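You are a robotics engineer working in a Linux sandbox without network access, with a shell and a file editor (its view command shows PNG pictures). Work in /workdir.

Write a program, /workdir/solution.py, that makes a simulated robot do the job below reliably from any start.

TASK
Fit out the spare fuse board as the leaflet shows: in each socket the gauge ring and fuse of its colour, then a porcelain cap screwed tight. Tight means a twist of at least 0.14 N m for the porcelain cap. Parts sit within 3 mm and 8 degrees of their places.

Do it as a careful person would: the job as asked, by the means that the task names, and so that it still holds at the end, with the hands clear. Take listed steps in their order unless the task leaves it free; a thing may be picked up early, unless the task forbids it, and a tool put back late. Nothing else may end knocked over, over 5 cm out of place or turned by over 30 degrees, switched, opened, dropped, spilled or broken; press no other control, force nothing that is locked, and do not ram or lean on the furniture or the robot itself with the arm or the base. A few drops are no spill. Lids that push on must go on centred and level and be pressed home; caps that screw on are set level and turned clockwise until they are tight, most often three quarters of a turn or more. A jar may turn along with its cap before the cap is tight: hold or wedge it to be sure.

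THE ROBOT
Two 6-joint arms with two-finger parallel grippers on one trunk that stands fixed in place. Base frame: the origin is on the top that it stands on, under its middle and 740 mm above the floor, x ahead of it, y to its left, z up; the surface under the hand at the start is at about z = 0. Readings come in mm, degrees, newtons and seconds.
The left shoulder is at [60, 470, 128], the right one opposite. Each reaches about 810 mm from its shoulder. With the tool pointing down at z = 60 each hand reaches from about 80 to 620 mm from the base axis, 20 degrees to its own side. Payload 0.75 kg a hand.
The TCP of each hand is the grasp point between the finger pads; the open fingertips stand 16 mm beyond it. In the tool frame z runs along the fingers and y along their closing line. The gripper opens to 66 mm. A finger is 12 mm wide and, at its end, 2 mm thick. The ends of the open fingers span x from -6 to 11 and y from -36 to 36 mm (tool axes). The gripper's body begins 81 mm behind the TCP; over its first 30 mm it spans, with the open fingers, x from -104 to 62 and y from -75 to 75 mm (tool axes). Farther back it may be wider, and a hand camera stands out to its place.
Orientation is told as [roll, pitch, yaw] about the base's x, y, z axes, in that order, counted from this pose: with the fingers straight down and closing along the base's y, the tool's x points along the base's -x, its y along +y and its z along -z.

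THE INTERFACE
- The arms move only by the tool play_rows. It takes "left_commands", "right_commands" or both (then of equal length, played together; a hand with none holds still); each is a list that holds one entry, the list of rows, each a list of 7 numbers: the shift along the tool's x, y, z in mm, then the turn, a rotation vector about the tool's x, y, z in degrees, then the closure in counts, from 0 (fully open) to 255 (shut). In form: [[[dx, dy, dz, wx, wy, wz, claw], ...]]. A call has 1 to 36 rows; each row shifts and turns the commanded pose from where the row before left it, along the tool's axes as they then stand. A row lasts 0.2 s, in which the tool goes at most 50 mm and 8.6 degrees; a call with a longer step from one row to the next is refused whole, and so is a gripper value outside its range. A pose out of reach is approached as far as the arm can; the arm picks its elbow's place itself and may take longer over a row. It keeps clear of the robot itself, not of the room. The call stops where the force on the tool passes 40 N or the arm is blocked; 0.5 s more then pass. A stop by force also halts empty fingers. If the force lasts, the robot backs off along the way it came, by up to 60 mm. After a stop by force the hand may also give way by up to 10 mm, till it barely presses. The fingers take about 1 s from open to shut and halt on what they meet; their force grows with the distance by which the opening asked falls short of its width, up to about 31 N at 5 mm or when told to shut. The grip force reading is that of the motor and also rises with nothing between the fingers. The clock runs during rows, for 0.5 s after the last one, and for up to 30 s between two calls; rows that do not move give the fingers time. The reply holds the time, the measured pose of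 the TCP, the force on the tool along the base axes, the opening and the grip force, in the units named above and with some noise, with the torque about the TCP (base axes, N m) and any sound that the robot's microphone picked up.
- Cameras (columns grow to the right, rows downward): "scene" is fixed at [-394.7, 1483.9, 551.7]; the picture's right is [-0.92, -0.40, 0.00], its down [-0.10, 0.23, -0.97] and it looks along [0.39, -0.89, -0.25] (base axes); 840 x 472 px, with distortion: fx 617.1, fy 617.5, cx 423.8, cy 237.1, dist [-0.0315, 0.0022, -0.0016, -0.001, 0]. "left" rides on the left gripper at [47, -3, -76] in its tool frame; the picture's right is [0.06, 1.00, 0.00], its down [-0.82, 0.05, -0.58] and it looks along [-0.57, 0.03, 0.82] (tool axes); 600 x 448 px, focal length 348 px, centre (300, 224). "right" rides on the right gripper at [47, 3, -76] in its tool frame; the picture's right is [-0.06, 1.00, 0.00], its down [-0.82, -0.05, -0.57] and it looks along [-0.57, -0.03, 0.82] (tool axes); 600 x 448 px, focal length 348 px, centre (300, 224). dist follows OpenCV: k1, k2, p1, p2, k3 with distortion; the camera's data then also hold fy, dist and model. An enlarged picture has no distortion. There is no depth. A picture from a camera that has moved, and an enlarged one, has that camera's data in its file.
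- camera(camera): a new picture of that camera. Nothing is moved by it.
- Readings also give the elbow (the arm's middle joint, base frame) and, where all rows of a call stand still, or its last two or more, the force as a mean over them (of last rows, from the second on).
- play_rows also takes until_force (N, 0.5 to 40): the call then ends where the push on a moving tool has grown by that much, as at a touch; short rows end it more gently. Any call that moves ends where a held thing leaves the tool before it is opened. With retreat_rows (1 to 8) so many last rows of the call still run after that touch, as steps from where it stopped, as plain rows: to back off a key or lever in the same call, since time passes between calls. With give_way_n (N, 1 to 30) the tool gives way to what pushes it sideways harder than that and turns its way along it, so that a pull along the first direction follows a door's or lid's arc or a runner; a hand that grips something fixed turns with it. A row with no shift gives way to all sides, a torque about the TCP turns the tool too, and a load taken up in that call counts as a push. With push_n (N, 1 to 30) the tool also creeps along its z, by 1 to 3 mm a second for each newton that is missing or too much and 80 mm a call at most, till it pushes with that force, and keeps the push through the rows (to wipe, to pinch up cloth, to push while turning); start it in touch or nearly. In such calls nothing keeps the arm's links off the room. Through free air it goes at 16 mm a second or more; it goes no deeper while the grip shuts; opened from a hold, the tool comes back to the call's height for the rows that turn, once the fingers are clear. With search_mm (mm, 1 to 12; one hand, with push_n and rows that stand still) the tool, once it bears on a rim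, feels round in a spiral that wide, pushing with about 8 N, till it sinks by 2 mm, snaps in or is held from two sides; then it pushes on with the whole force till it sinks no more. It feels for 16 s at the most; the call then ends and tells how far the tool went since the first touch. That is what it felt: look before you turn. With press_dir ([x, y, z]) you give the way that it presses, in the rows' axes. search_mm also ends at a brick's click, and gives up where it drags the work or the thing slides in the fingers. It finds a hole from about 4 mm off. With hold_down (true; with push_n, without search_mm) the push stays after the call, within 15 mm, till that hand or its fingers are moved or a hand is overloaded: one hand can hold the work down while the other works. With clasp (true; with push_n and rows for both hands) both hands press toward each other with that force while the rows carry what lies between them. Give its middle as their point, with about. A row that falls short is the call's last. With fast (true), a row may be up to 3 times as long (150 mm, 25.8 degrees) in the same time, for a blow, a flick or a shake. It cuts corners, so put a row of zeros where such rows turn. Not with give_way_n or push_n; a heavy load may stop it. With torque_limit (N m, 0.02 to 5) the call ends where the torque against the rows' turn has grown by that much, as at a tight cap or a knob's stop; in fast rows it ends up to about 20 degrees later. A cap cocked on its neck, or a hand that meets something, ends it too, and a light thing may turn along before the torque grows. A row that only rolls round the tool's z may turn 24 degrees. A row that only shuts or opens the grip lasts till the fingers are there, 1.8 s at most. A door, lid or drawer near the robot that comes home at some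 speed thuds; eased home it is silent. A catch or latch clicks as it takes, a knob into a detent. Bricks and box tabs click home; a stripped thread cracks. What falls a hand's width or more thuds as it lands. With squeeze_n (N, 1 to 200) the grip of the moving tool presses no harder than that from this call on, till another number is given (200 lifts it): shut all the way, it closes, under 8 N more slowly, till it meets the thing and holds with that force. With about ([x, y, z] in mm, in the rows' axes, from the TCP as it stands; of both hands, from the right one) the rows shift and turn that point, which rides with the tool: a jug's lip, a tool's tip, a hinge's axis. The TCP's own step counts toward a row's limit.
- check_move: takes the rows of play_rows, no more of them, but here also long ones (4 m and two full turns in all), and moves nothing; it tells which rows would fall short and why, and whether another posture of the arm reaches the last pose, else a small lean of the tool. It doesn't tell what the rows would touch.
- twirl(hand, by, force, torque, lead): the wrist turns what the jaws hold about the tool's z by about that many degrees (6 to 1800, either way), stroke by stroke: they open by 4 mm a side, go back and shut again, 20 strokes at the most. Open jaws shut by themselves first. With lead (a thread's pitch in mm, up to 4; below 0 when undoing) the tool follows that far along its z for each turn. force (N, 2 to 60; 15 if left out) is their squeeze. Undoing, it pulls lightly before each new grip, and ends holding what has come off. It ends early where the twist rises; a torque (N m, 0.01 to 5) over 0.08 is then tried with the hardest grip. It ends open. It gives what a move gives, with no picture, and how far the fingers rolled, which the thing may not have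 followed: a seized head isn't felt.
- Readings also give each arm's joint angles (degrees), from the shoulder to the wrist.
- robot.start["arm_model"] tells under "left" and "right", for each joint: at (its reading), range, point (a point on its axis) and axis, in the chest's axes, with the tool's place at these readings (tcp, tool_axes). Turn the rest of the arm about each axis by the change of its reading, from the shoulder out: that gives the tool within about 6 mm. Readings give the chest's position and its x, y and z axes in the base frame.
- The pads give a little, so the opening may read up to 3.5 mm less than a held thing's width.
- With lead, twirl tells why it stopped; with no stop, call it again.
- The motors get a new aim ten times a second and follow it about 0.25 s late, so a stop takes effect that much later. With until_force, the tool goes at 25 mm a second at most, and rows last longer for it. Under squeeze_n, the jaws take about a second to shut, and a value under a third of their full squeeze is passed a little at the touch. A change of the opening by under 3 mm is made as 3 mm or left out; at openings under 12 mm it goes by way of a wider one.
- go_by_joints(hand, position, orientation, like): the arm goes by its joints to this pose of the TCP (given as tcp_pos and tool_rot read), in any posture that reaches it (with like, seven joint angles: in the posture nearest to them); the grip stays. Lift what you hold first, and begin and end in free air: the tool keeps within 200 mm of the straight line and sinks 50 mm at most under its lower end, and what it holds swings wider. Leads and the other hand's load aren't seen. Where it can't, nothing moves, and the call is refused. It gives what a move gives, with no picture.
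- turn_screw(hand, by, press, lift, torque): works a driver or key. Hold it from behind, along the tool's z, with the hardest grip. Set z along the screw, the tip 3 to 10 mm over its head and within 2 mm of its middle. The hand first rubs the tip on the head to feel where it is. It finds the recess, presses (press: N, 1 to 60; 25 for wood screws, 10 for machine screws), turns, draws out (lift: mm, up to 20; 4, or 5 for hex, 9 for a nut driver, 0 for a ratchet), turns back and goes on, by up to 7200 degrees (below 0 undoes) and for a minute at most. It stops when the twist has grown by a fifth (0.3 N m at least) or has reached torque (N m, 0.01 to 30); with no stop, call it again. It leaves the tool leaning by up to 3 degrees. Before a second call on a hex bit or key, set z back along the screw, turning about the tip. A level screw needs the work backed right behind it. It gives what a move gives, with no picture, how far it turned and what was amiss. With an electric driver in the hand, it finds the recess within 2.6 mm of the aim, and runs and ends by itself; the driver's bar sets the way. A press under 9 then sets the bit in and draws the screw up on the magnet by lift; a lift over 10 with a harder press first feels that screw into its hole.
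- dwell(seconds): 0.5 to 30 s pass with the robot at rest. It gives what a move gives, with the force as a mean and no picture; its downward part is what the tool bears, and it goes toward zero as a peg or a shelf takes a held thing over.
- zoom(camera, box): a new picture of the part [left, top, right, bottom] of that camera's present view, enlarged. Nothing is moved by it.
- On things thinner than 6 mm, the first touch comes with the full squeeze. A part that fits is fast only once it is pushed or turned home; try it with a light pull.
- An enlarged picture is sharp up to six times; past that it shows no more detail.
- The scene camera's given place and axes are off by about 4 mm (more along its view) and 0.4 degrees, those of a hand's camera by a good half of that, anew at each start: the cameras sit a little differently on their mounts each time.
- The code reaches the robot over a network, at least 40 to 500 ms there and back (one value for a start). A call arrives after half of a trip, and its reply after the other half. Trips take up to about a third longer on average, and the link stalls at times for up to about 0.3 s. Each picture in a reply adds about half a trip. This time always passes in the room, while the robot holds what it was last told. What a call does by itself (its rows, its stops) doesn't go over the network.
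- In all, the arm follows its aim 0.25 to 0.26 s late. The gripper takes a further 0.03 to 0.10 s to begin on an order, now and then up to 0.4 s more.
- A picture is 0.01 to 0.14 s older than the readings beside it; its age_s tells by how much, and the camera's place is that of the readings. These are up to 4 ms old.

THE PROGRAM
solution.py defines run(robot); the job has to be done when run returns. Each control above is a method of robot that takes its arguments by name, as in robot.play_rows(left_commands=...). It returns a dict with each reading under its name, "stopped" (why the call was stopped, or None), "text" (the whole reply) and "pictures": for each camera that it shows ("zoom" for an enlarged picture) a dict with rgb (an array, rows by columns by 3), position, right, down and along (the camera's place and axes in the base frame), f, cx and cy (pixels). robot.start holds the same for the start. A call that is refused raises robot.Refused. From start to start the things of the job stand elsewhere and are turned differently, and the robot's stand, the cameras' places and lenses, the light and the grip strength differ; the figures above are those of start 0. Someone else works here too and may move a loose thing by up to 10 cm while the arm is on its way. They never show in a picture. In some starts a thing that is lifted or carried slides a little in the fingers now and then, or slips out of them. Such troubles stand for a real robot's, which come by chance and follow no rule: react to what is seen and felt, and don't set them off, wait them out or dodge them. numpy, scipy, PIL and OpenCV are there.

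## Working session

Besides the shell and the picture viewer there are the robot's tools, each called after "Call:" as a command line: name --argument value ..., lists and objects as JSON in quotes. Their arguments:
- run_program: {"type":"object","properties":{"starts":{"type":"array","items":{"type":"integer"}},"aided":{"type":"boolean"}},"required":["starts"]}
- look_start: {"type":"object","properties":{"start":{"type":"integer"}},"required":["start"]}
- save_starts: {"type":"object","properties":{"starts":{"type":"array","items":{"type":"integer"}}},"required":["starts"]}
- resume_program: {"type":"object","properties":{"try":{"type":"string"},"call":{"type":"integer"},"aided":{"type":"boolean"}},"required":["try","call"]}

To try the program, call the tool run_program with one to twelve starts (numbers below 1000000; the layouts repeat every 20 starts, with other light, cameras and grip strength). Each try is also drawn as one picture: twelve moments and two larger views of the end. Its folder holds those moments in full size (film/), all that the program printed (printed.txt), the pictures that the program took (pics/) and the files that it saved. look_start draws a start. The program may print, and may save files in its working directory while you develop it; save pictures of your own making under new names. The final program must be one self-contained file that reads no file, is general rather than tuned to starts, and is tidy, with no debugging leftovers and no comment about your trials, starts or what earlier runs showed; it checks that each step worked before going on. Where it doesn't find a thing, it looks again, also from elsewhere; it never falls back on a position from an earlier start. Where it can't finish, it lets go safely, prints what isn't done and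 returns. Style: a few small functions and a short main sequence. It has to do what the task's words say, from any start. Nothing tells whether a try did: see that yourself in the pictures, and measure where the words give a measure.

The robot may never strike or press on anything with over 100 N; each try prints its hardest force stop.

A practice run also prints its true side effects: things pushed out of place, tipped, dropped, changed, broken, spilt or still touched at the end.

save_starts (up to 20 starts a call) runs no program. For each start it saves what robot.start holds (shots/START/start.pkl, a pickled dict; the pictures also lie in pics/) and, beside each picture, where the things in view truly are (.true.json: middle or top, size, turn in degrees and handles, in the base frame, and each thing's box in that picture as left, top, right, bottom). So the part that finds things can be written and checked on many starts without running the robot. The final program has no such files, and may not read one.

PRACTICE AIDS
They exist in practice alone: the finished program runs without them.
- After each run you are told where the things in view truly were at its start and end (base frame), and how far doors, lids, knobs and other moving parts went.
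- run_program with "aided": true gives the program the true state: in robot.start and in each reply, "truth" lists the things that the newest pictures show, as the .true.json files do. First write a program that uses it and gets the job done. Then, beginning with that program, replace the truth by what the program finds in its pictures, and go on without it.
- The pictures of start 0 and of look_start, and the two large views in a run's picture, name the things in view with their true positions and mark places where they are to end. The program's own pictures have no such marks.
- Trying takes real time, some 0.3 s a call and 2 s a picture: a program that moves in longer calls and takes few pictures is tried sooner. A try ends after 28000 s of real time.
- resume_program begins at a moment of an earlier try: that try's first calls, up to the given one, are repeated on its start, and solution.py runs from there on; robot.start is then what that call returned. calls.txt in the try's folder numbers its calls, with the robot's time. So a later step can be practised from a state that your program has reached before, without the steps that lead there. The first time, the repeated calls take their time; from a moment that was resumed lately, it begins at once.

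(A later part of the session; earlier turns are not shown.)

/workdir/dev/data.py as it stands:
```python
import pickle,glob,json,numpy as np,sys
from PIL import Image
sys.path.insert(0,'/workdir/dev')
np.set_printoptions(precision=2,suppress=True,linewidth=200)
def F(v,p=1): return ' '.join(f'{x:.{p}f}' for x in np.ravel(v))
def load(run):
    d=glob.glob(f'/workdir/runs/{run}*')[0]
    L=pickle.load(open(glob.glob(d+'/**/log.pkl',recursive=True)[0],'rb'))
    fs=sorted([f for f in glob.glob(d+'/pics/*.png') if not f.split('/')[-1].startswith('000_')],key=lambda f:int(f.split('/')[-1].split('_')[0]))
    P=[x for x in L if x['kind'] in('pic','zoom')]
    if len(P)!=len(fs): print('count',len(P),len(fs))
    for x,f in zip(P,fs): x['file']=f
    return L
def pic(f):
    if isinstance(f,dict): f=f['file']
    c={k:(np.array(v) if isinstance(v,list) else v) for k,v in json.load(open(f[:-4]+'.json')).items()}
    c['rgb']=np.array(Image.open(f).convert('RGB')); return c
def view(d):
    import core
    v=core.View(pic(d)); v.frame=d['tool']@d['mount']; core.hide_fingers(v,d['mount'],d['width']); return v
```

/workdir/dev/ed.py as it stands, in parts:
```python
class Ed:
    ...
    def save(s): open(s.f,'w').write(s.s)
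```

Call:
run_program --starts '[1040,2081,3122,4163,5204,6245,7286,8327,9368,10409]'

```text
start 1040: the program ran to its end; ended at 1367 s after 868 calls; force stops 0; side effects: none; picture: runs/023_start1040/film.png
truly, at the start (base frame, mm): spare fuse board middle [405.0, -56.0, 27.0], turned -89.0 degrees; gauge ring middle [289.0, 231.0, 12.0], turned -86.0 degrees; fuse cartridge middle [439.0, 302.0, 32.0], turned -86.0 degrees; gauge ring middle [349.0, 360.0, 12.0], turned -86.0 degrees; fuse cartridge middle [445.0, 214.0, 32.0], turned -86.0 degrees; gauge ring middle [319.0, 293.0, 12.0], turned -86.0 degrees; fuse cartridge middle [432.0, 390.0, 32.0], turned -86.0 degrees; gauge ring middle [280.0, 350.0, 12.0], turned -86.0 degrees; fuse cartridge middle [442.0, 258.0, 32.0], turned -86.0 degrees; gauge ring middle [359.0, 231.0, 12.0], turned -86.0 degrees; fuse cartridge middle [436.0, 346.0, 32.0], turned -86.0 degrees; porcelain cap middle [259.0, -363.0, 24.0], turned -91.0 degrees; porcelain cap middle [222.0, -465.0, 24.0], turned -82.0 degrees; porcelain cap middle [322.0, -424.0, 24.0], turned -91.0 degrees; porcelain cap middle [389.0, -365.0, 24.0], turned -91.0 degrees; porcelain cap middle [386.0, -485.0, 24.0], turned -91.0 degrees
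truly, at the end (base frame, mm): spare fuse board middle [404.0, -55.0, 27.0], turned -89.0 degrees; fuse cartridge middle [416.0, 70.0, 53.0], turned -85.0 degrees; fuse cartridge middle [417.0, 8.0, 53.0], turned -134.0 degrees; gauge ring middle [418.0, -54.0, 35.0], turned -173.0 degrees; fuse cartridge middle [418.0, -55.0, 53.0], turned -140.0 degrees; gauge ring middle [419.0, -118.0, 35.0], turned 103.0 degrees; fuse cartridge middle [419.0, -118.0, 53.0], turned 96.0 degrees; porcelain cap middle [416.0, 71.0, 63.0], turned -26.0 degrees; porcelain cap middle [419.0, -118.0, 63.0], turned -174.0 degrees; porcelain cap middle [420.0, -181.0, 63.0], turned 168.0 degrees; porcelain cap middle [417.0, 8.0, 63.0], turned -81.0 degrees; porcelain cap middle [418.0, -55.0, 63.0], turned -154.0 degrees; porcelain cap tray middle [347.0, -424.0, 7.0], turned -91.0 degrees; fuse tray middle [377.0, 301.0, 11.0], turned -86.0 degrees; yellow t-shirt middle [442.0, 549.0, 32.0], its own corners (two of the hem, then the upper outer ends) [[521.0, 553.0, 1.0], [449.0, 545.0, 1.0], [393.0, 647.0, 1.0], [497.0, 472.0, 1.0]], the middle of its top edge [358.0, 571.0, 5.0], 20% lying open; fuse board leaflet middle [628.0, -164.0, 133.0], turned -90.0 degrees
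cap for the green socket: tight at 0.36 N m
cap for the red socket: tight at 0.49 N m
cap for the yellow socket: tight at 0.43 N m
cap for the blue socket: tight at 0.49 N m
cap for the grey socket: tight at 0.41 N m
All rings, fuses and caps are fitted.

start 2081: the program ran to its end; ended at 1742 s after 870 calls; force stops 0; side effects: none; picture: runs/023_start2081/film.png
truly, at the start (base frame, mm): spare fuse board middle [408.0, -52.0, 27.0], turned -78.0 degrees; gauge ring middle [304.0, 220.0, 12.0], turned -82.0 degrees; fuse cartridge middle [449.0, 301.0, 32.0], turned -82.0 degrees; gauge ring middle [356.0, 354.0, 12.0], turned -82.0 degrees; fuse cartridge middle [461.0, 214.0, 32.0], turned -82.0 degrees; gauge ring middle [330.0, 285.0, 12.0], turned -82.0 degrees; fuse cartridge middle [437.0, 388.0, 32.0], turned -82.0 degrees; gauge ring middle [287.0, 339.0, 12.0], turned -82.0 degrees; fuse cartridge middle [455.0, 257.0, 32.0], turned -82.0 degrees; gauge ring middle [374.0, 225.0, 12.0], turned -82.0 degrees; fuse cartridge middle [443.0, 344.0, 32.0], turned -82.0 degrees; porcelain cap middle [285.0, -385.0, 24.0], turned 70.0 degrees; porcelain cap middle [105.0, -267.0, 19.0], turned 59.0 degrees; porcelain cap middle [360.0, -382.0, 24.0], turned -90.0 degrees; porcelain cap middle [425.0, -322.0, 24.0], turned -90.0 degrees; porcelain cap middle [425.0, -442.0, 24.0], turned -90.0 degrees
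truly, at the end (base frame, mm): spare fuse board middle [405.0, -48.0, 27.0], turned -77.0 degrees; fuse cartridge middle [391.0, 78.0, 53.0], turned -77.0 degrees; fuse cartridge middle [404.0, 17.0, 53.0], turned -159.0 degrees; gauge ring middle [418.0, -44.0, 35.0], turned -168.0 degrees; fuse cartridge middle [418.0, -45.0, 53.0], turned -126.0 degrees; gauge ring middle [433.0, -106.0, 35.0], turned 127.0 degrees; fuse cartridge middle [432.0, -106.0, 53.0], turned 97.0 degrees; porcelain cap middle [405.0, 17.0, 63.0], turned 60.0 degrees; porcelain cap middle [391.0, 78.0, 63.0], turned -14.0 degrees; porcelain cap middle [446.0, -168.0, 63.0], turned -169.0 degrees; porcelain cap middle [432.0, -106.0, 63.0], turned 180.0 degrees; porcelain cap tray middle [385.0, -382.0, 7.0], turned -90.0 degrees; fuse tray middle [389.0, 296.0, 11.0], turned -82.0 degrees; yellow t-shirt middle [442.0, 549.0, 32.0], its own corners (two of the hem, then the upper outer ends) [[521.0, 553.0, 1.0], [449.0, 545.0, 1.0], [393.0, 647.0, 1.0], [497.0, 472.0, 1.0]], the middle of its top edge [358.0, 571.0, 5.0], 20% lying open
cap for the green socket: tight at 0.50 N m
cap for the red socket: tight at 0.40 N m
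cap for the yellow socket: tight at 0.58 N m
cap for the blue socket: tight at 0.40 N m
cap for the grey socket: tight at 0.40 N m
All rings, fuses and caps are fitted.

start 3122: the program ran to its end; ended at 1532 s after 856 calls; force stops 0; side effects: none; picture: runs/023_start3122/film.png
truly, at the start (base frame, mm): spare fuse board middle [392.0, 60.0, 27.0], turned -89.0 degrees; gauge ring middle [285.0, 298.0, 12.0], turned -90.0 degrees; fuse cartridge middle [440.0, 358.0, 32.0], turned -90.0 degrees; gauge ring middle [355.0, 423.0, 12.0], turned -90.0 degrees; fuse cartridge middle [440.0, 270.0, 32.0], turned -90.0 degrees; gauge ring middle [320.0, 358.0, 12.0], turned -90.0 degrees; fuse cartridge middle [440.0, 446.0, 32.0], turned -90.0 degrees; gauge ring middle [285.0, 418.0, 12.0], turned -90.0 degrees; fuse cartridge middle [440.0, 314.0, 32.0], turned -90.0 degrees; gauge ring middle [355.0, 293.0, 12.0], turned -90.0 degrees; fuse cartridge middle [440.0, 402.0, 32.0], turned -90.0 degrees; porcelain cap middle [277.0, -298.0, 24.0], turned 126.0 degrees; porcelain cap middle [180.0, -244.0, 19.0], turned -93.0 degrees; porcelain cap middle [360.0, -282.0, 24.0], turned -90.0 degrees; porcelain cap middle [425.0, -222.0, 24.0], turned -90.0 degrees; porcelain cap middle [425.0, -342.0, 24.0], turned -90.0 degrees
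truly, at the end (base frame, mm): spare fuse board middle [391.0, 60.0, 27.0], turned -89.0 degrees; fuse cartridge middle [403.0, 186.0, 53.0], turned -90.0 degrees; fuse cartridge middle [403.0, 123.0, 53.0], turned -90.0 degrees; fuse cartridge middle [405.0, 60.0, 53.0], turned -91.0 degrees; fuse cartridge middle [406.0, -3.0, 53.0], turned -143.0 degrees; porcelain cap middle [404.0, 123.0, 63.0], turned 180.0 degrees; porcelain cap middle [405.0, 60.0, 63.0], turned -58.0 degrees; porcelain cap middle [403.0, 186.0, 63.0], turned -31.0 degrees; porcelain cap middle [405.0, -3.0, 63.0], turned -65.0 degrees; porcelain cap middle [406.0, -66.0, 63.0], turned 180.0 degrees; fuse tray middle [378.0, 360.0, 11.0], turned -90.0 degrees; porcelain cap tray middle [385.0, -282.0, 7.0], turned -90.0 degrees; yellow t-shirt middle [442.0, 649.0, 32.0], its own corners (two of the hem, then the upper outer ends) [[521.0, 653.0, 1.0], [449.0, 645.0, 1.0], [393.0, 747.0, 1.0], [496.0, 572.0, 1.0]], the middle of its top edge [358.0, 671.0, 5.0], 20% lying open
ring for the yellow socket: it did not stay as it was put
cap for the green socket: tight at 0.42 N m
cap for the red socket: tight at 0.43 N m
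cap for the yellow socket: it is not where it was
cap for the yellow socket: tight at 0.47 N m
cap for the blue socket: tight at 0.38 N m
cap for the grey socket: tight at 0.33 N m
All rings, fuses and caps are fitted.

start 4163: the program ran to its end; ended at 1702 s after 811 calls; force stops 0; side effects: none; picture: runs/023_start4163/film.png
truly, at the start (base frame, mm): spare fuse board middle [406.0, 52.0, 27.0], turned -97.0 degrees; gauge ring middle [301.0, 328.0, 12.0], turned -90.0 degrees; fuse cartridge middle [456.0, 388.0, 32.0], turned -90.0 degrees; gauge ring middle [371.0, 453.0, 12.0], turned -90.0 degrees; fuse cartridge middle [456.0, 300.0, 32.0], turned -90.0 degrees; gauge ring middle [336.0, 388.0, 12.0], turned -90.0 degrees; fuse cartridge middle [456.0, 476.0, 32.0], turned -90.0 degrees; gauge ring middle [301.0, 448.0, 12.0], turned -90.0 degrees; fuse cartridge middle [456.0, 344.0, 32.0], turned -90.0 degrees; gauge ring middle [371.0, 323.0, 12.0], turned -90.0 degrees; fuse cartridge middle [456.0, 432.0, 32.0], turned -90.0 degrees; porcelain cap middle [103.0, -314.0, 19.0], turned -13.0 degrees; porcelain cap middle [295.0, -342.0, 24.0], turned -90.0 degrees; porcelain cap middle [360.0, -282.0, 24.0], turned -90.0 degrees; porcelain cap middle [425.0, -222.0, 24.0], turned -90.0 degrees; porcelain cap middle [425.0, -342.0, 24.0], turned -90.0 degrees
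truly, at the end (base frame, mm): spare fuse board middle [403.0, 52.0, 27.0], turned -98.0 degrees; fuse cartridge middle [417.0, 49.0, 53.0], turned -77.0 degrees; fuse cartridge middle [408.0, -13.0, 53.0], turned -127.0 degrees; porcelain cap middle [417.0, 50.0, 63.0], turned -2.0 degrees; porcelain cap middle [435.0, 174.0, 63.0], turned -28.0 degrees; porcelain cap middle [426.0, 112.0, 63.0], turned -32.0 degrees; porcelain cap middle [408.0, -13.0, 63.0], turned -142.0 degrees; porcelain cap middle [399.0, -75.0, 63.0], turned 180.0 degrees; porcelain cap tray middle [385.0, -282.0, 7.0], turned -90.0 degrees; fuse tray middle [393.0, 389.0, 11.0], turned -90.0 degrees; yellow t-shirt middle [442.0, 649.0, 32.0], its own corners (two of the hem, then the upper outer ends) [[521.0, 653.0, 1.0], [449.0, 645.0, 1.0], [393.0, 747.0, 1.0], [497.0, 572.0, 1.0]], the middle of its top edge [358.0, 671.0, 5.0], 20% lying open
cap for the green socket: tight at 0.42 N m
cap for the red socket: tight at 0.44 N m
cap for the yellow socket: tight at 0.48 N m
cap for the blue socket: tight at 0.38 N m
cap for the grey socket: tight at 0.47 N m
All rings, fuses and caps are fitted.

start 5204: the program ran to its end; ended at 1627 s after 855 calls; force stops 0; side effects: none; picture: runs/023_start5204/film.png
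truly, at the start (base frame, mm): spare fuse board middle [409.0, -7.0, 27.0], turned -97.0 degrees; gauge ring middle [285.0, 248.0, 12.0], turned -90.0 degrees; fuse cartridge middle [440.0, 308.0, 32.0], turned -90.0 degrees; gauge ring middle [355.0, 373.0, 12.0], turned -90.0 degrees; fuse cartridge middle [440.0, 220.0, 32.0], turned -90.0 degrees; gauge ring middle [320.0, 308.0, 12.0], turned -90.0 degrees; fuse cartridge middle [440.0, 396.0, 32.0], turned -90.0 degrees; gauge ring middle [285.0, 368.0, 12.0], turned -90.0 degrees; fuse cartridge middle [440.0, 264.0, 32.0], turned -90.0 degrees; gauge ring middle [355.0, 243.0, 12.0], turned -90.0 degrees; fuse cartridge middle [440.0, 352.0, 32.0], turned -90.0 degrees; porcelain cap middle [264.0, -333.0, 24.0], turned -17.0 degrees; porcelain cap middle [258.0, -407.0, 24.0], turned -79.0 degrees; porcelain cap middle [360.0, -332.0, 24.0], turned -90.0 degrees; porcelain cap middle [425.0, -272.0, 24.0], turned -90.0 degrees; porcelain cap middle [425.0, -392.0, 24.0], turned -90.0 degrees
truly, at the end (base frame, mm): spare fuse board middle [407.0, -8.0, 27.0], turned -97.0 degrees; fuse cartridge middle [429.0, 53.0, 53.0], turned -138.0 degrees; gauge ring middle [422.0, -9.0, 35.0], turned 156.0 degrees; fuse cartridge middle [421.0, -10.0, 53.0], turned -145.0 degrees; gauge ring middle [414.0, -72.0, 35.0], turned 105.0 degrees; fuse cartridge middle [414.0, -72.0, 53.0], turned 87.0 degrees; porcelain cap middle [428.0, 53.0, 63.0], turned -6.0 degrees; porcelain cap middle [406.0, -135.0, 63.0], turned 165.0 degrees; porcelain cap middle [436.0, 116.0, 63.0], turned -15.0 degrees; porcelain cap middle [421.0, -10.0, 63.0], turned -150.0 degrees; porcelain cap middle [414.0, -72.0, 63.0],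 turned 180.0 degrees; porcelain cap tray middle [385.0, -332.0, 7.0], turned -90.0 degrees; fuse tray middle [384.0, 309.0, 11.0], turned -90.0 degrees; yellow t-shirt middle [442.0, 599.0, 32.0], its own corners (two of the hem, then the upper outer ends) [[521.0, 603.0, 1.0], [449.0, 595.0, 1.0], [393.0, 697.0, 1.0], [496.0, 522.0, 1.0]], the middle of its top edge [358.0, 621.0, 5.0], 20% lying open
cap for the green socket: tight at 0.40 N m
cap for the red socket: tight at 0.47 N m
cap for the yellow socket: tight at 0.46 N m
cap for the blue socket: tight at 0.43 N m
cap for the grey socket: tight at 0.49 N m
All rings, fuses and caps are fitted.

start 6245: the program ran to its end; ended at 1754 s after 864 calls; force stops 0; side effects: none; picture: runs/023_start6245/film.png
truly, at the start (base frame, mm): spare fuse board middle [403.0, -55.0, 27.0], turned -85.0 degrees; gauge ring middle [305.0, 254.0, 12.0], turned -94.0 degrees; fuse cartridge middle [464.0, 302.0, 32.0], turned -94.0 degrees; gauge ring middle [384.0, 373.0, 12.0], turned -94.0 degrees; fuse cartridge middle [457.0, 214.0, 32.0], turned -94.0 degrees; gauge ring middle [344.0, 311.0, 12.0], turned -94.0 degrees; fuse cartridge middle [471.0, 389.0, 32.0], turned -94.0 degrees; gauge ring middle [314.0, 373.0, 12.0], turned -94.0 degrees; fuse cartridge middle [461.0, 258.0, 32.0], turned -94.0 degrees; gauge ring middle [374.0, 243.0, 12.0], turned -94.0 degrees; fuse cartridge middle [467.0, 346.0, 32.0], turned -94.0 degrees; porcelain cap middle [228.0, -387.0, 24.0], turned -96.0 degrees; porcelain cap middle [231.0, -487.0, 24.0], turned -87.0 degrees; porcelain cap middle [335.0, -395.0, 24.0], turned -91.0 degrees; porcelain cap middle [401.0, -336.0, 24.0], turned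 -91.0 degrees; porcelain cap middle [399.0, -456.0, 24.0], turned -91.0 degrees
truly, at the end (base frame, mm): spare fuse board middle [402.0, -55.0, 27.0], turned -85.0 degrees; fuse cartridge middle [405.0, 72.0, 53.0], turned -95.0 degrees; fuse cartridge middle [411.0, 9.0, 53.0], turned -142.0 degrees; gauge ring middle [416.0, -53.0, 35.0], turned 97.0 degrees; fuse cartridge middle [416.0, -53.0, 53.0], turned 169.0 degrees; gauge ring middle [422.0, -116.0, 35.0], turned 105.0 degrees; fuse cartridge middle [421.0, -116.0, 53.0], turned 81.0 degrees; porcelain cap middle [421.0, -117.0, 63.0], turned 152.0 degrees; porcelain cap middle [427.0, -179.0, 63.0], turned -169.0 degrees; porcelain cap middle [405.0, 72.0, 63.0], turned -14.0 degrees; porcelain cap middle [411.0, 9.0, 63.0], turned -86.0 degrees; porcelain cap middle [416.0, -54.0, 63.0], turned 162.0 degrees; porcelain cap tray middle [358.0, -396.0, 7.0], turned -91.0 degrees; fuse tray middle [404.0, 308.0, 11.0], turned -94.0 degrees; yellow t-shirt middle [442.0, 549.0, 32.0], its own corners (two of the hem, then the upper outer ends) [[521.0, 553.0, 1.0], [449.0, 545.0, 1.0], [393.0, 647.0, 1.0], [497.0, 472.0, 1.0]], the middle of its top edge [358.0, 571.0, 5.0], 20% lying open
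cap for the green socket: tight at 0.37 N m
cap for the red socket: tight at 0.42 N m
cap for the yellow socket: tight at 0.42 N m
cap for the blue socket: tight at 0.30 N m
cap for the grey socket: tight at 0.49 N m
All rings, fuses and caps are fitted.

start 7286: the program ran to its end; ended at 1381 s after 853 calls; force stops 0; side effects: none; picture: runs/023_start7286/film.png
truly, at the start (base frame, mm): spare fuse board middle [325.0, -12.0, 27.0], turned -90.0 degrees; gauge ring middle [235.0, 248.0, 12.0], turned -90.0 degrees; fuse cartridge middle [390.0, 308.0, 32.0], turned -90.0 degrees; gauge ring middle [305.0, 373.0, 12.0], turned -90.0 degrees; fuse cartridge middle [390.0, 220.0, 32.0], turned -90.0 degrees; gauge ring middle [270.0, 308.0, 12.0], turned -90.0 degrees; fuse cartridge middle [390.0, 396.0, 32.0], turned -90.0 degrees; gauge ring middle [235.0, 368.0, 12.0], turned -90.0 degrees; fuse cartridge middle [390.0, 264.0, 32.0], turned -90.0 degrees; gauge ring middle [305.0, 243.0, 12.0], turned -90.0 degrees; fuse cartridge middle [390.0, 352.0, 32.0], turned -90.0 degrees; porcelain cap middle [240.0, -322.0, 24.0], turned -21.0 degrees; porcelain cap middle [94.0, -335.0, 19.0], turned -6.0 degrees; porcelain cap middle [310.0, -332.0, 24.0], turned -90.0 degrees; porcelain cap middle [375.0, -272.0, 24.0], turned -90.0 degrees; fuse tray middle [335.0, 308.0, 11.0], turned -90.0 degrees
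truly, at the end (base frame, mm): spare fuse board middle [325.0, -12.0, 27.0], turned -90.0 degrees; fuse cartridge middle [340.0, 113.0, 53.0], turned -84.0 degrees; fuse cartridge middle [340.0, 50.0, 53.0], turned -78.0 degrees; gauge ring middle [339.0, -12.0, 35.0], turned -109.0 degrees; fuse cartridge middle [339.0, -12.0, 53.0], turned -152.0 degrees; gauge ring middle [339.0, -75.0, 35.0], turned 107.0 degrees; fuse cartridge middle [339.0, -75.0, 53.0], turned -151.0 degrees; porcelain cap middle [339.0, -75.0, 63.0], turned -152.0 degrees; porcelain cap middle [339.0, -12.0, 63.0], turned -130.0 degrees; porcelain cap middle [340.0, 114.0, 63.0], turned -18.0 degrees; porcelain cap middle [338.0, -138.0, 63.0], turned 179.0 degrees; porcelain cap middle [339.0, 51.0, 63.0], turned 10.0 degrees; porcelain cap tray middle [335.0, -332.0, 7.0], turned -90.0 degrees; fuse tray middle [331.0, 310.0, 11.0], turned -90.0 degrees; yellow t-shirt middle [392.0, 599.0, 32.0], its own corners (two of the hem, then the upper outer ends) [[471.0, 603.0, 1.0], [399.0, 595.0, 1.0], [343.0, 697.0, 1.0], [446.0, 522.0, 1.0]], the middle of its top edge [308.0, 621.0, 5.0], 20% lying open
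fuse for the yellow socket: it did not stay as it was put
cap for the green socket: tight at 0.48 N m
cap for the red socket: tight at 0.52 N m
cap for the yellow socket: tight at 0.45 N m
cap for the blue socket: it is not where it was
cap for the blue socket: tight at 0.39 N m
cap for the grey socket: tight at 0.47 N m
All rings, fuses and caps are fitted.

start 8327: the program ran to its end; ended at 1299 s after 808 calls; force stops 0; side effects: none; picture: runs/023_start8327/film.png
truly, at the start (base frame, mm): spare fuse board middle [390.0, 58.0, 27.0], turned -89.0 degrees; gauge ring middle [291.0, 325.0, 12.0], turned -84.0 degrees; fuse cartridge middle [439.0, 400.0, 32.0], turned -84.0 degrees; gauge ring middle [348.0, 456.0, 12.0], turned -84.0 degrees; fuse cartridge middle [448.0, 312.0, 32.0], turned -84.0 degrees; gauge ring middle [320.0, 388.0, 12.0], turned -84.0 degrees; fuse cartridge middle [431.0, 487.0, 32.0], turned -84.0 degrees; gauge ring middle [279.0, 444.0, 12.0], turned -84.0 degrees; fuse cartridge middle [444.0, 356.0, 32.0], turned -84.0 degrees; gauge ring middle [361.0, 327.0, 12.0], turned -84.0 degrees; fuse cartridge middle [435.0, 444.0, 32.0], turned -84.0 degrees; porcelain cap middle [280.0, -276.0, 24.0], turned -158.0 degrees; porcelain cap middle [201.0, -342.0, 19.0], turned 161.0 degrees; porcelain cap middle [360.0, -282.0, 24.0], turned -90.0 degrees; porcelain cap middle [425.0, -222.0, 24.0], turned -90.0 degrees; porcelain cap middle [425.0, -342.0, 24.0], turned -90.0 degrees
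truly, at the end (base frame, mm): spare fuse board middle [388.0, 57.0, 27.0], turned -90.0 degrees; fuse cartridge middle [401.0, 184.0, 53.0], turned -95.0 degrees; fuse cartridge middle [402.0, 120.0, 53.0], turned -84.0 degrees; fuse cartridge middle [402.0, 57.0, 53.0], turned -85.0 degrees; fuse cartridge middle [403.0, -6.0, 53.0], turned -147.0 degrees; porcelain cap middle [402.0, 120.0, 63.0], turned -106.0 degrees; porcelain cap middle [402.0, 57.0, 63.0], turned -147.0 degrees; porcelain cap middle [401.0, 183.0, 63.0], turned -30.0 degrees; porcelain cap middle [402.0, -6.0, 63.0], turned -137.0 degrees; porcelain cap middle [403.0, -69.0, 63.0], turned 178.0 degrees; fuse tray middle [380.0, 396.0, 11.0], turned -84.0 degrees; porcelain cap tray middle [385.0, -282.0, 7.0], turned -90.0 degrees; yellow t-shirt middle [442.0, 649.0, 32.0], its own corners (two of the hem, then the upper outer ends) [[521.0, 653.0, 1.0], [449.0, 645.0, 1.0], [393.0, 747.0, 1.0], [496.0, 572.0, 1.0]], the middle of its top edge [358.0, 671.0, 5.0], 20% lying open
cap for the green socket: tight at 0.62 N m
cap for the red socket: tight at 0.50 N m
cap for the yellow socket: tight at 0.42 N m
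cap for the yellow socket: the arm stopped short
cap for the yellow socket: tight at 0.37 N m
cap for the blue socket: tight at 0.31 N m
cap for the grey socket: tight at 0.44 N m
All rings, fuses and caps are fitted.

start 9368: the program ran to its end; ended at 1286 s after 842 calls; force stops 0; side effects: none; picture: runs/023_start9368/film.png
truly, at the start (base frame, mm): spare fuse board middle [375.0, 38.0, 27.0], turned -90.0 degrees; gauge ring middle [285.0, 298.0, 12.0], turned -90.0 degrees; fuse cartridge middle [440.0, 358.0, 32.0], turned -90.0 degrees; gauge ring middle [355.0, 423.0, 12.0], turned -90.0 degrees; fuse cartridge middle [440.0, 270.0, 32.0], turned -90.0 degrees; gauge ring middle [320.0, 358.0, 12.0], turned -90.0 degrees; fuse cartridge middle [440.0, 446.0, 32.0], turned -90.0 degrees; gauge ring middle [285.0, 418.0, 12.0], turned -90.0 degrees; fuse cartridge middle [440.0, 314.0, 32.0], turned -90.0 degrees; gauge ring middle [355.0, 293.0, 12.0], turned -90.0 degrees; fuse cartridge middle [440.0, 402.0, 32.0], turned -90.0 degrees; porcelain cap middle [136.0, -259.0, 19.0], turned -40.0 degrees; porcelain cap middle [178.0, -340.0, 19.0], turned -46.0 degrees; porcelain cap middle [360.0, -282.0, 24.0], turned -90.0 degrees; porcelain cap middle [425.0, -222.0, 24.0], turned -90.0 degrees; porcelain cap middle [425.0, -342.0, 24.0], turned -90.0 degrees
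truly, at the end (base frame, mm): spare fuse board middle [373.0, 38.0, 27.0], turned -91.0 degrees; fuse cartridge middle [388.0, 101.0, 53.0], turned -92.0 degrees; fuse cartridge middle [387.0, 38.0, 53.0], turned -91.0 degrees; fuse cartridge middle [386.0, -26.0, 53.0], turned -148.0 degrees; porcelain cap middle [387.0, 38.0, 63.0], turned -14.0 degrees; porcelain cap middle [386.0, -25.0, 63.0], turned 160.0 degrees; porcelain cap middle [388.0, 164.0, 63.0], turned -30.0 degrees; porcelain cap middle [386.0, -88.0, 63.0], turned 179.0 degrees; porcelain cap middle [387.0, 101.0, 63.0], turned -2.0 degrees; porcelain cap tray middle [385.0, -282.0, 7.0], turned -90.0 degrees; fuse tray middle [380.0, 359.0, 11.0], turned -90.0 degrees; yellow t-shirt middle [442.0, 649.0, 32.0], its own corners (two of the hem, then the upper outer ends) [[521.0, 653.0, 1.0], [449.0, 645.0, 1.0], [393.0, 747.0, 1.0], [496.0, 572.0, 1.0]], the middle of its top edge [358.0, 671.0, 5.0], 20% lying open
ring for the green socket: it is not where it was
ring for the green socket: it is not seated
cap for the green socket: tight at 0.43 N m
cap for the red socket: tight at 0.32 N m
cap for the yellow socket: tight at 0.44 N m
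cap for the blue socket: tight at 0.38 N m
cap for the grey socket: tight at 0.40 N m
All rings, fuses and caps are fitted.

start 10409: the program ran to its end; ended at 1445 s after 893 calls; force stops 0; side effects: none; picture: runs/023_start10409/film.png
truly, at the start (base frame, mm): spare fuse board middle [401.0, -50.0, 27.0], turned -96.0 degrees; gauge ring middle [286.0, 216.0, 12.0], turned -85.0 degrees; fuse cartridge middle [435.0, 290.0, 32.0], turned -85.0 degrees; gauge ring middle [344.0, 347.0, 12.0], turned -85.0 degrees; fuse cartridge middle [443.0, 202.0, 32.0], turned -85.0 degrees; gauge ring middle [315.0, 279.0, 12.0], turned -85.0 degrees; fuse cartridge middle [427.0, 378.0, 32.0], turned -85.0 degrees; gauge ring middle [275.0, 336.0, 12.0], turned -85.0 degrees; fuse cartridge middle [439.0, 246.0, 32.0], turned -85.0 degrees; gauge ring middle [356.0, 218.0, 12.0], turned -85.0 degrees; fuse cartridge middle [431.0, 334.0, 32.0], turned -85.0 degrees; porcelain cap middle [283.0, -360.0, 24.0], turned -85.0 degrees; porcelain cap middle [264.0, -445.0, 24.0], turned -68.0 degrees; porcelain cap middle [353.0, -415.0, 24.0], turned -85.0 degrees; porcelain cap middle [413.0, -350.0, 24.0], turned -85.0 degrees; porcelain cap middle [422.0, -469.0, 24.0], turned -85.0 degrees
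truly, at the end (base frame, mm): spare fuse board middle [399.0, -49.0, 27.0], turned -95.0 degrees; fuse cartridge middle [424.0, 75.0, 53.0], turned -77.0 degrees; fuse cartridge middle [418.0, 12.0, 53.0], turned -135.0 degrees; gauge ring middle [413.0, -51.0, 35.0], turned 137.0 degrees; fuse cartridge middle [413.0, -51.0, 53.0], turned -136.0 degrees; gauge ring middle [408.0, -113.0, 35.0], turned 134.0 degrees; fuse cartridge middle [408.0, -113.0, 53.0], turned 96.0 degrees; porcelain cap middle [424.0, 75.0, 63.0], turned -29.0 degrees; porcelain cap middle [408.0, -113.0, 63.0], turned -165.0 degrees; porcelain cap middle [419.0, 12.0, 63.0], turned -58.0 degrees; porcelain cap middle [402.0, -176.0, 63.0], turned -173.0 degrees; porcelain cap middle [413.0, -51.0, 63.0], turned -142.0 degrees; fuse tray middle [375.0, 287.0, 11.0], turned -85.0 degrees; porcelain cap tray middle [378.0, -413.0, 7.0], turned -85.0 degrees; yellow t-shirt middle [442.0, 549.0, 32.0], its own corners (two of the hem, then the upper outer ends) [[521.0, 553.0, 1.0], [449.0, 545.0, 1.0], [393.0, 647.0, 1.0], [496.0, 472.0, 1.0]], the middle of its top edge [358.0, 571.0, 5.0], 20% lying open
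ring for the grey socket: it is not where it was
cap for the green socket: tight at 0.44 N m
cap for the red socket: tight at 0.45 N m
cap for the yellow socket: tight at 0.45 N m
cap for the blue socket: tight at 0.40 N m
cap for the grey socket: tight at 0.45 N m
All rings, fuses and caps are fitted.
```

```bash
cd /workdir/dev; cp ../solution.py final_023.py
python3 - <<'E'
from data import *
import cv2
ims=[]
for dd in sorted(glob.glob('/workdir/runs/023*')):
    fs=sorted(glob.glob(dd+'/pics/*.png'),key=lambda f:int(f.split('/')[-1].split('_')[0]))
    im=cv2.resize(np.array(Image.open(fs[-1]).convert('RGB'))[:300],(400,200),interpolation=cv2.INTER_AREA); cv2.putText(im,dd.split('start')[-1],(5,190),0,.6,(0,255,255),2); ims.append(im)
while len(ims)%3: ims.append(0*ims[0])
Image.fromarray(np.vstack([np.hstack(ims[i:i+3]) for i in range(0,len(ims),3)])).save('m.png')
E
ls ../runs/023_start8327; sed -n '1,3p' ../runs/023_start8327/calls.txt | cut -c1-200; grep -n -iE "stop|reach|short|block" ../runs/023_start8327/calls.txt | cut -c1-220
```

```text
calls.txt
film
film.png
pics
printed.txt
solution.py
1 3.3 s play_rows
2 5.5 s play_rows
3 5.6 s camera
```

View /workdir/dev/m.png

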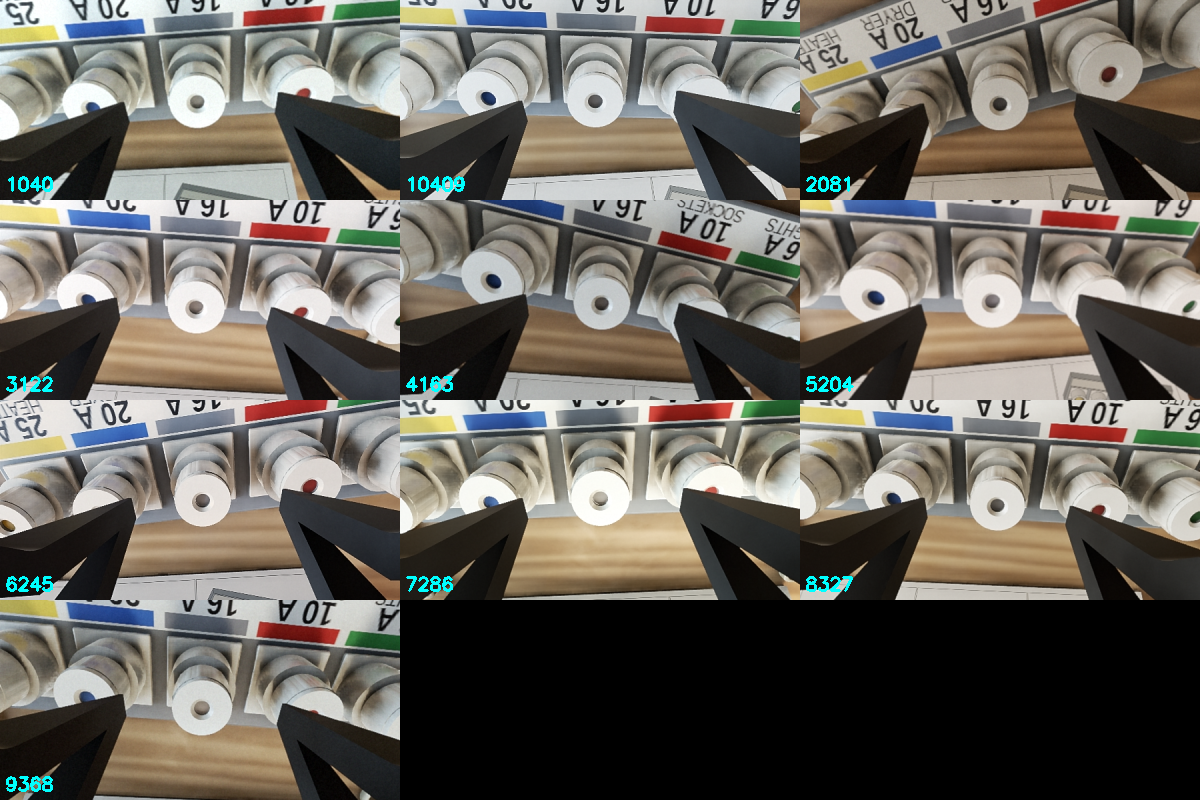

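View /workdir/runs/023_start2081/film.png

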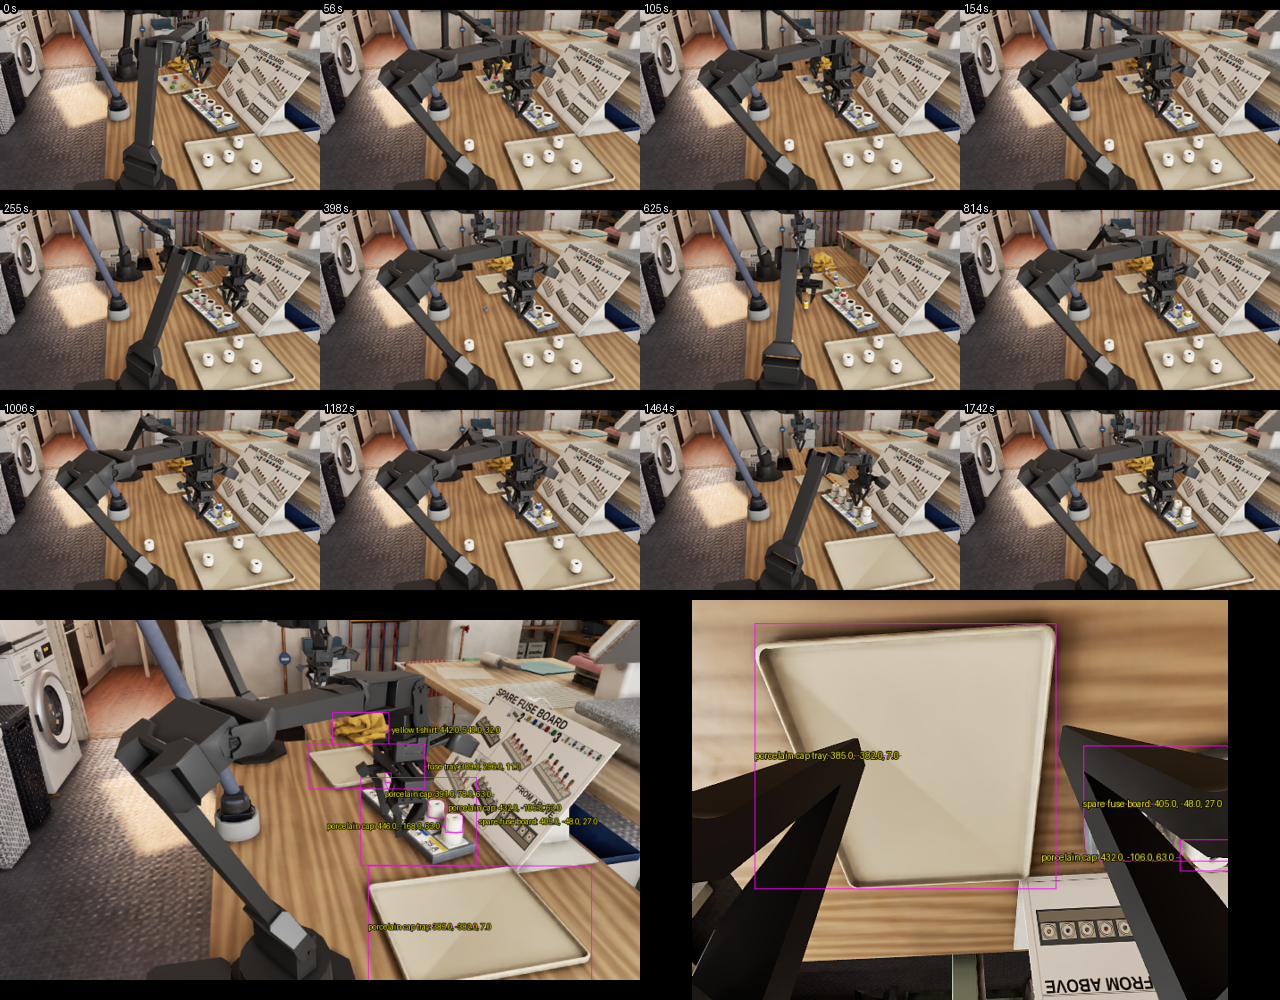

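```bash
cd /workdir/dev; python3 - <<'E'
from data import *
dd='/workdir/runs/023_start8327'
C=[l.split() for l in open(dd+'/calls.txt')]; P=[c for c in C if c[-1]=='camera']
fs=sorted([f for f in glob.glob(dd+'/pics/*.png') if not f.split('/')[-1].startswith('000')],key=lambda f:int(f.split('/')[-1].split('_')[0]))
print(len(P),len(fs))
R=[(c[0],f.split('/')[-1],np.round(json.load(open(f[:-4]+'.json'))['position'])) for c,f in zip(P,fs)]
for r in R[-42:-20]: print(*r)
E
```

```text
162 162
609 660_right.png [351. -68. 206.]
611 662_right.png [ 234. -347.  303.]
613 664_right.png [ 205. -325.  304.]
615 666_right.png [ 382. -220.  190.]
617 668_right.png [ 370. -221.  148.]
626 677_right.png [372. -56. 189.]
627 678_right.png [372. -56. 189.]
650 702_right.png [427. -48. 164.]
651 703_right.png [427. -48. 164.]
656 708_right.png [427. -49. 163.]
657 709_right.png [427. -49. 163.]
662 714_right.png [427. -49. 163.]
663 715_right.png [427. -49. 163.]
668 721_right.png [426. -49. 163.]
669 722_right.png [426. -49. 163.]
674 727_right.png [427. -49. 163.]
675 728_right.png [427. -49. 163.]
680 733_right.png [426. -48. 161.]
681 734_right.png [426. -48. 161.]
697 750_right.png [346. -11. 199.]
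699 753_right.png [ 234. -346.  302.]
701 755_right.png [ 205. -326.  304.]
```

```bash
cd /workdir/dev; sed -n '578,610p' ../runs/023_start8327/calls.txt | awk '{printf "%s:%s%s ", $1,$2,substr($4,1,1)}'
```

```text
578:930.0c 579:935.9p 580:936.6p 581:937.4p 582:938.2p 583:939.7p 584:940.7p 585:943.1p 586:947.5p 587:947.5c 588:950.9p 589:951.0c 590:952.7p 591:952.8c 592:953.7p 593:954.5p 594:955.3p 595:956.1p 596:956.9p 597:957.7p 598:958.5p 599:959.9p 600:960.9p 601:961.7p 602:962.5p 603:963.3p 604:964.2p 605:965.0p 606:966.6p 607:969.0p 608:970.2p 609:970.3c 610:975.3p 
```

```bash
cd /workdir; cat > solution.py <<'E'
def run(robot):
    print(robot.start["stopped"], "|", [l for l in robot.start["text"].split("\n") if not l.startswith(("left", "chest"))])
E
```

```text
(no output)
```

Call:
resume_program --try "023_start8327" --call 583

```text
start 8327: the program ran to its end; ended at 940 s after 0 calls; force stops 0; side effects: none; picture: runs/024_start8327/film.png
truly, at the start (base frame, mm): spare fuse board middle [390.0, 58.0, 27.0], turned -89.0 degrees; gauge ring middle [291.0, 325.0, 12.0], turned -84.0 degrees; fuse cartridge middle [439.0, 400.0, 32.0], turned -84.0 degrees; gauge ring middle [348.0, 456.0, 12.0], turned -84.0 degrees; fuse cartridge middle [448.0, 312.0, 32.0], turned -84.0 degrees; gauge ring middle [320.0, 388.0, 12.0], turned -84.0 degrees; fuse cartridge middle [431.0, 487.0, 32.0], turned -84.0 degrees; gauge ring middle [279.0, 444.0, 12.0], turned -84.0 degrees; fuse cartridge middle [444.0, 356.0, 32.0], turned -84.0 degrees; gauge ring middle [361.0, 327.0, 12.0], turned -84.0 degrees; fuse cartridge middle [435.0, 444.0, 32.0], turned -84.0 degrees; porcelain cap middle [280.0, -276.0, 24.0], turned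 -158.0 degrees; porcelain cap middle [201.0, -342.0, 19.0], turned 161.0 degrees; porcelain cap middle [360.0, -282.0, 24.0], turned -90.0 degrees; porcelain cap middle [425.0, -222.0, 24.0], turned -90.0 degrees; porcelain cap middle [425.0, -342.0, 24.0], turned -90.0 degrees
truly, at the end (base frame, mm): spare fuse board middle [389.0, 58.0, 27.0], turned -89.0 degrees; fuse cartridge middle [401.0, 185.0, 53.0], turned -94.0 degrees; gauge ring middle [402.0, 121.0, 35.0], turned -78.0 degrees; fuse cartridge middle [402.0, 121.0, 53.0], turned -83.0 degrees; fuse cartridge middle [404.0, 58.0, 53.0], turned -84.0 degrees; fuse cartridge middle [404.0, -6.0, 53.0], turned -138.0 degrees; gauge ring middle [406.0, -68.0, 35.0], turned 124.0 degrees; fuse cartridge middle [405.0, -68.0, 53.0], turned -112.0 degrees; porcelain cap middle [402.0, 121.0, 63.0], turned -106.0 degrees; porcelain cap middle [201.0, -342.0, 19.0], turned 161.0 degrees; porcelain cap middle [401.0, 184.0, 63.0], turned -30.0 degrees; porcelain cap middle [425.0, -222.0, 24.0], turned -90.0 degrees; porcelain cap middle [405.0, -68.0, 63.0], turned 179.0 degrees; porcelain cap tray middle [385.0, -282.0, 7.0], turned -90.0 degrees; fuse board leaflet middle [642.0, 35.0, 133.0], turned -89.0 degrees; fuse tray middle [380.0, 396.0, 11.0], turned -84.0 degrees
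None | ['time: 939.7', 'right_tcp_pos: [405.4, -69.9, 83.3]', 'right_tool_rot: [0.2, 0.3, 74.2]', 'right_ft_force: [1.4, 3.4, 2.0]', 'right_mean force: [-1.06, -1.18, -0.21]', 'right_torque: [-0.26, 0.16, -0.01]', 'right_grip_width: 49.5', 'right_gripper_force: 0.0', 'right_joint angles: [49.2, 38.3, 0.0, 60.0, 0.0, 82.0, -25.1]', 'right_elbow: [211.9, -294.0, 327.0]', "right hand out of reach, approached as far as the arm can: row 1 (row 1: the arm can't take that pose from this posture; short by 0.0 mm and 3.0 degrees)", "right joints allow a turn about the tool's z of: [200.0, -150.0]"]
```

```bash
cd /workdir; cp dev/final_023.py solution.py; cmp solution.py runs/023_start8327/solution.py && echo restored
```

```text
restored
```

```bash
cd /workdir; cmp solution.py runs/023_start8327/solution.py && echo same
```

```text
same
```

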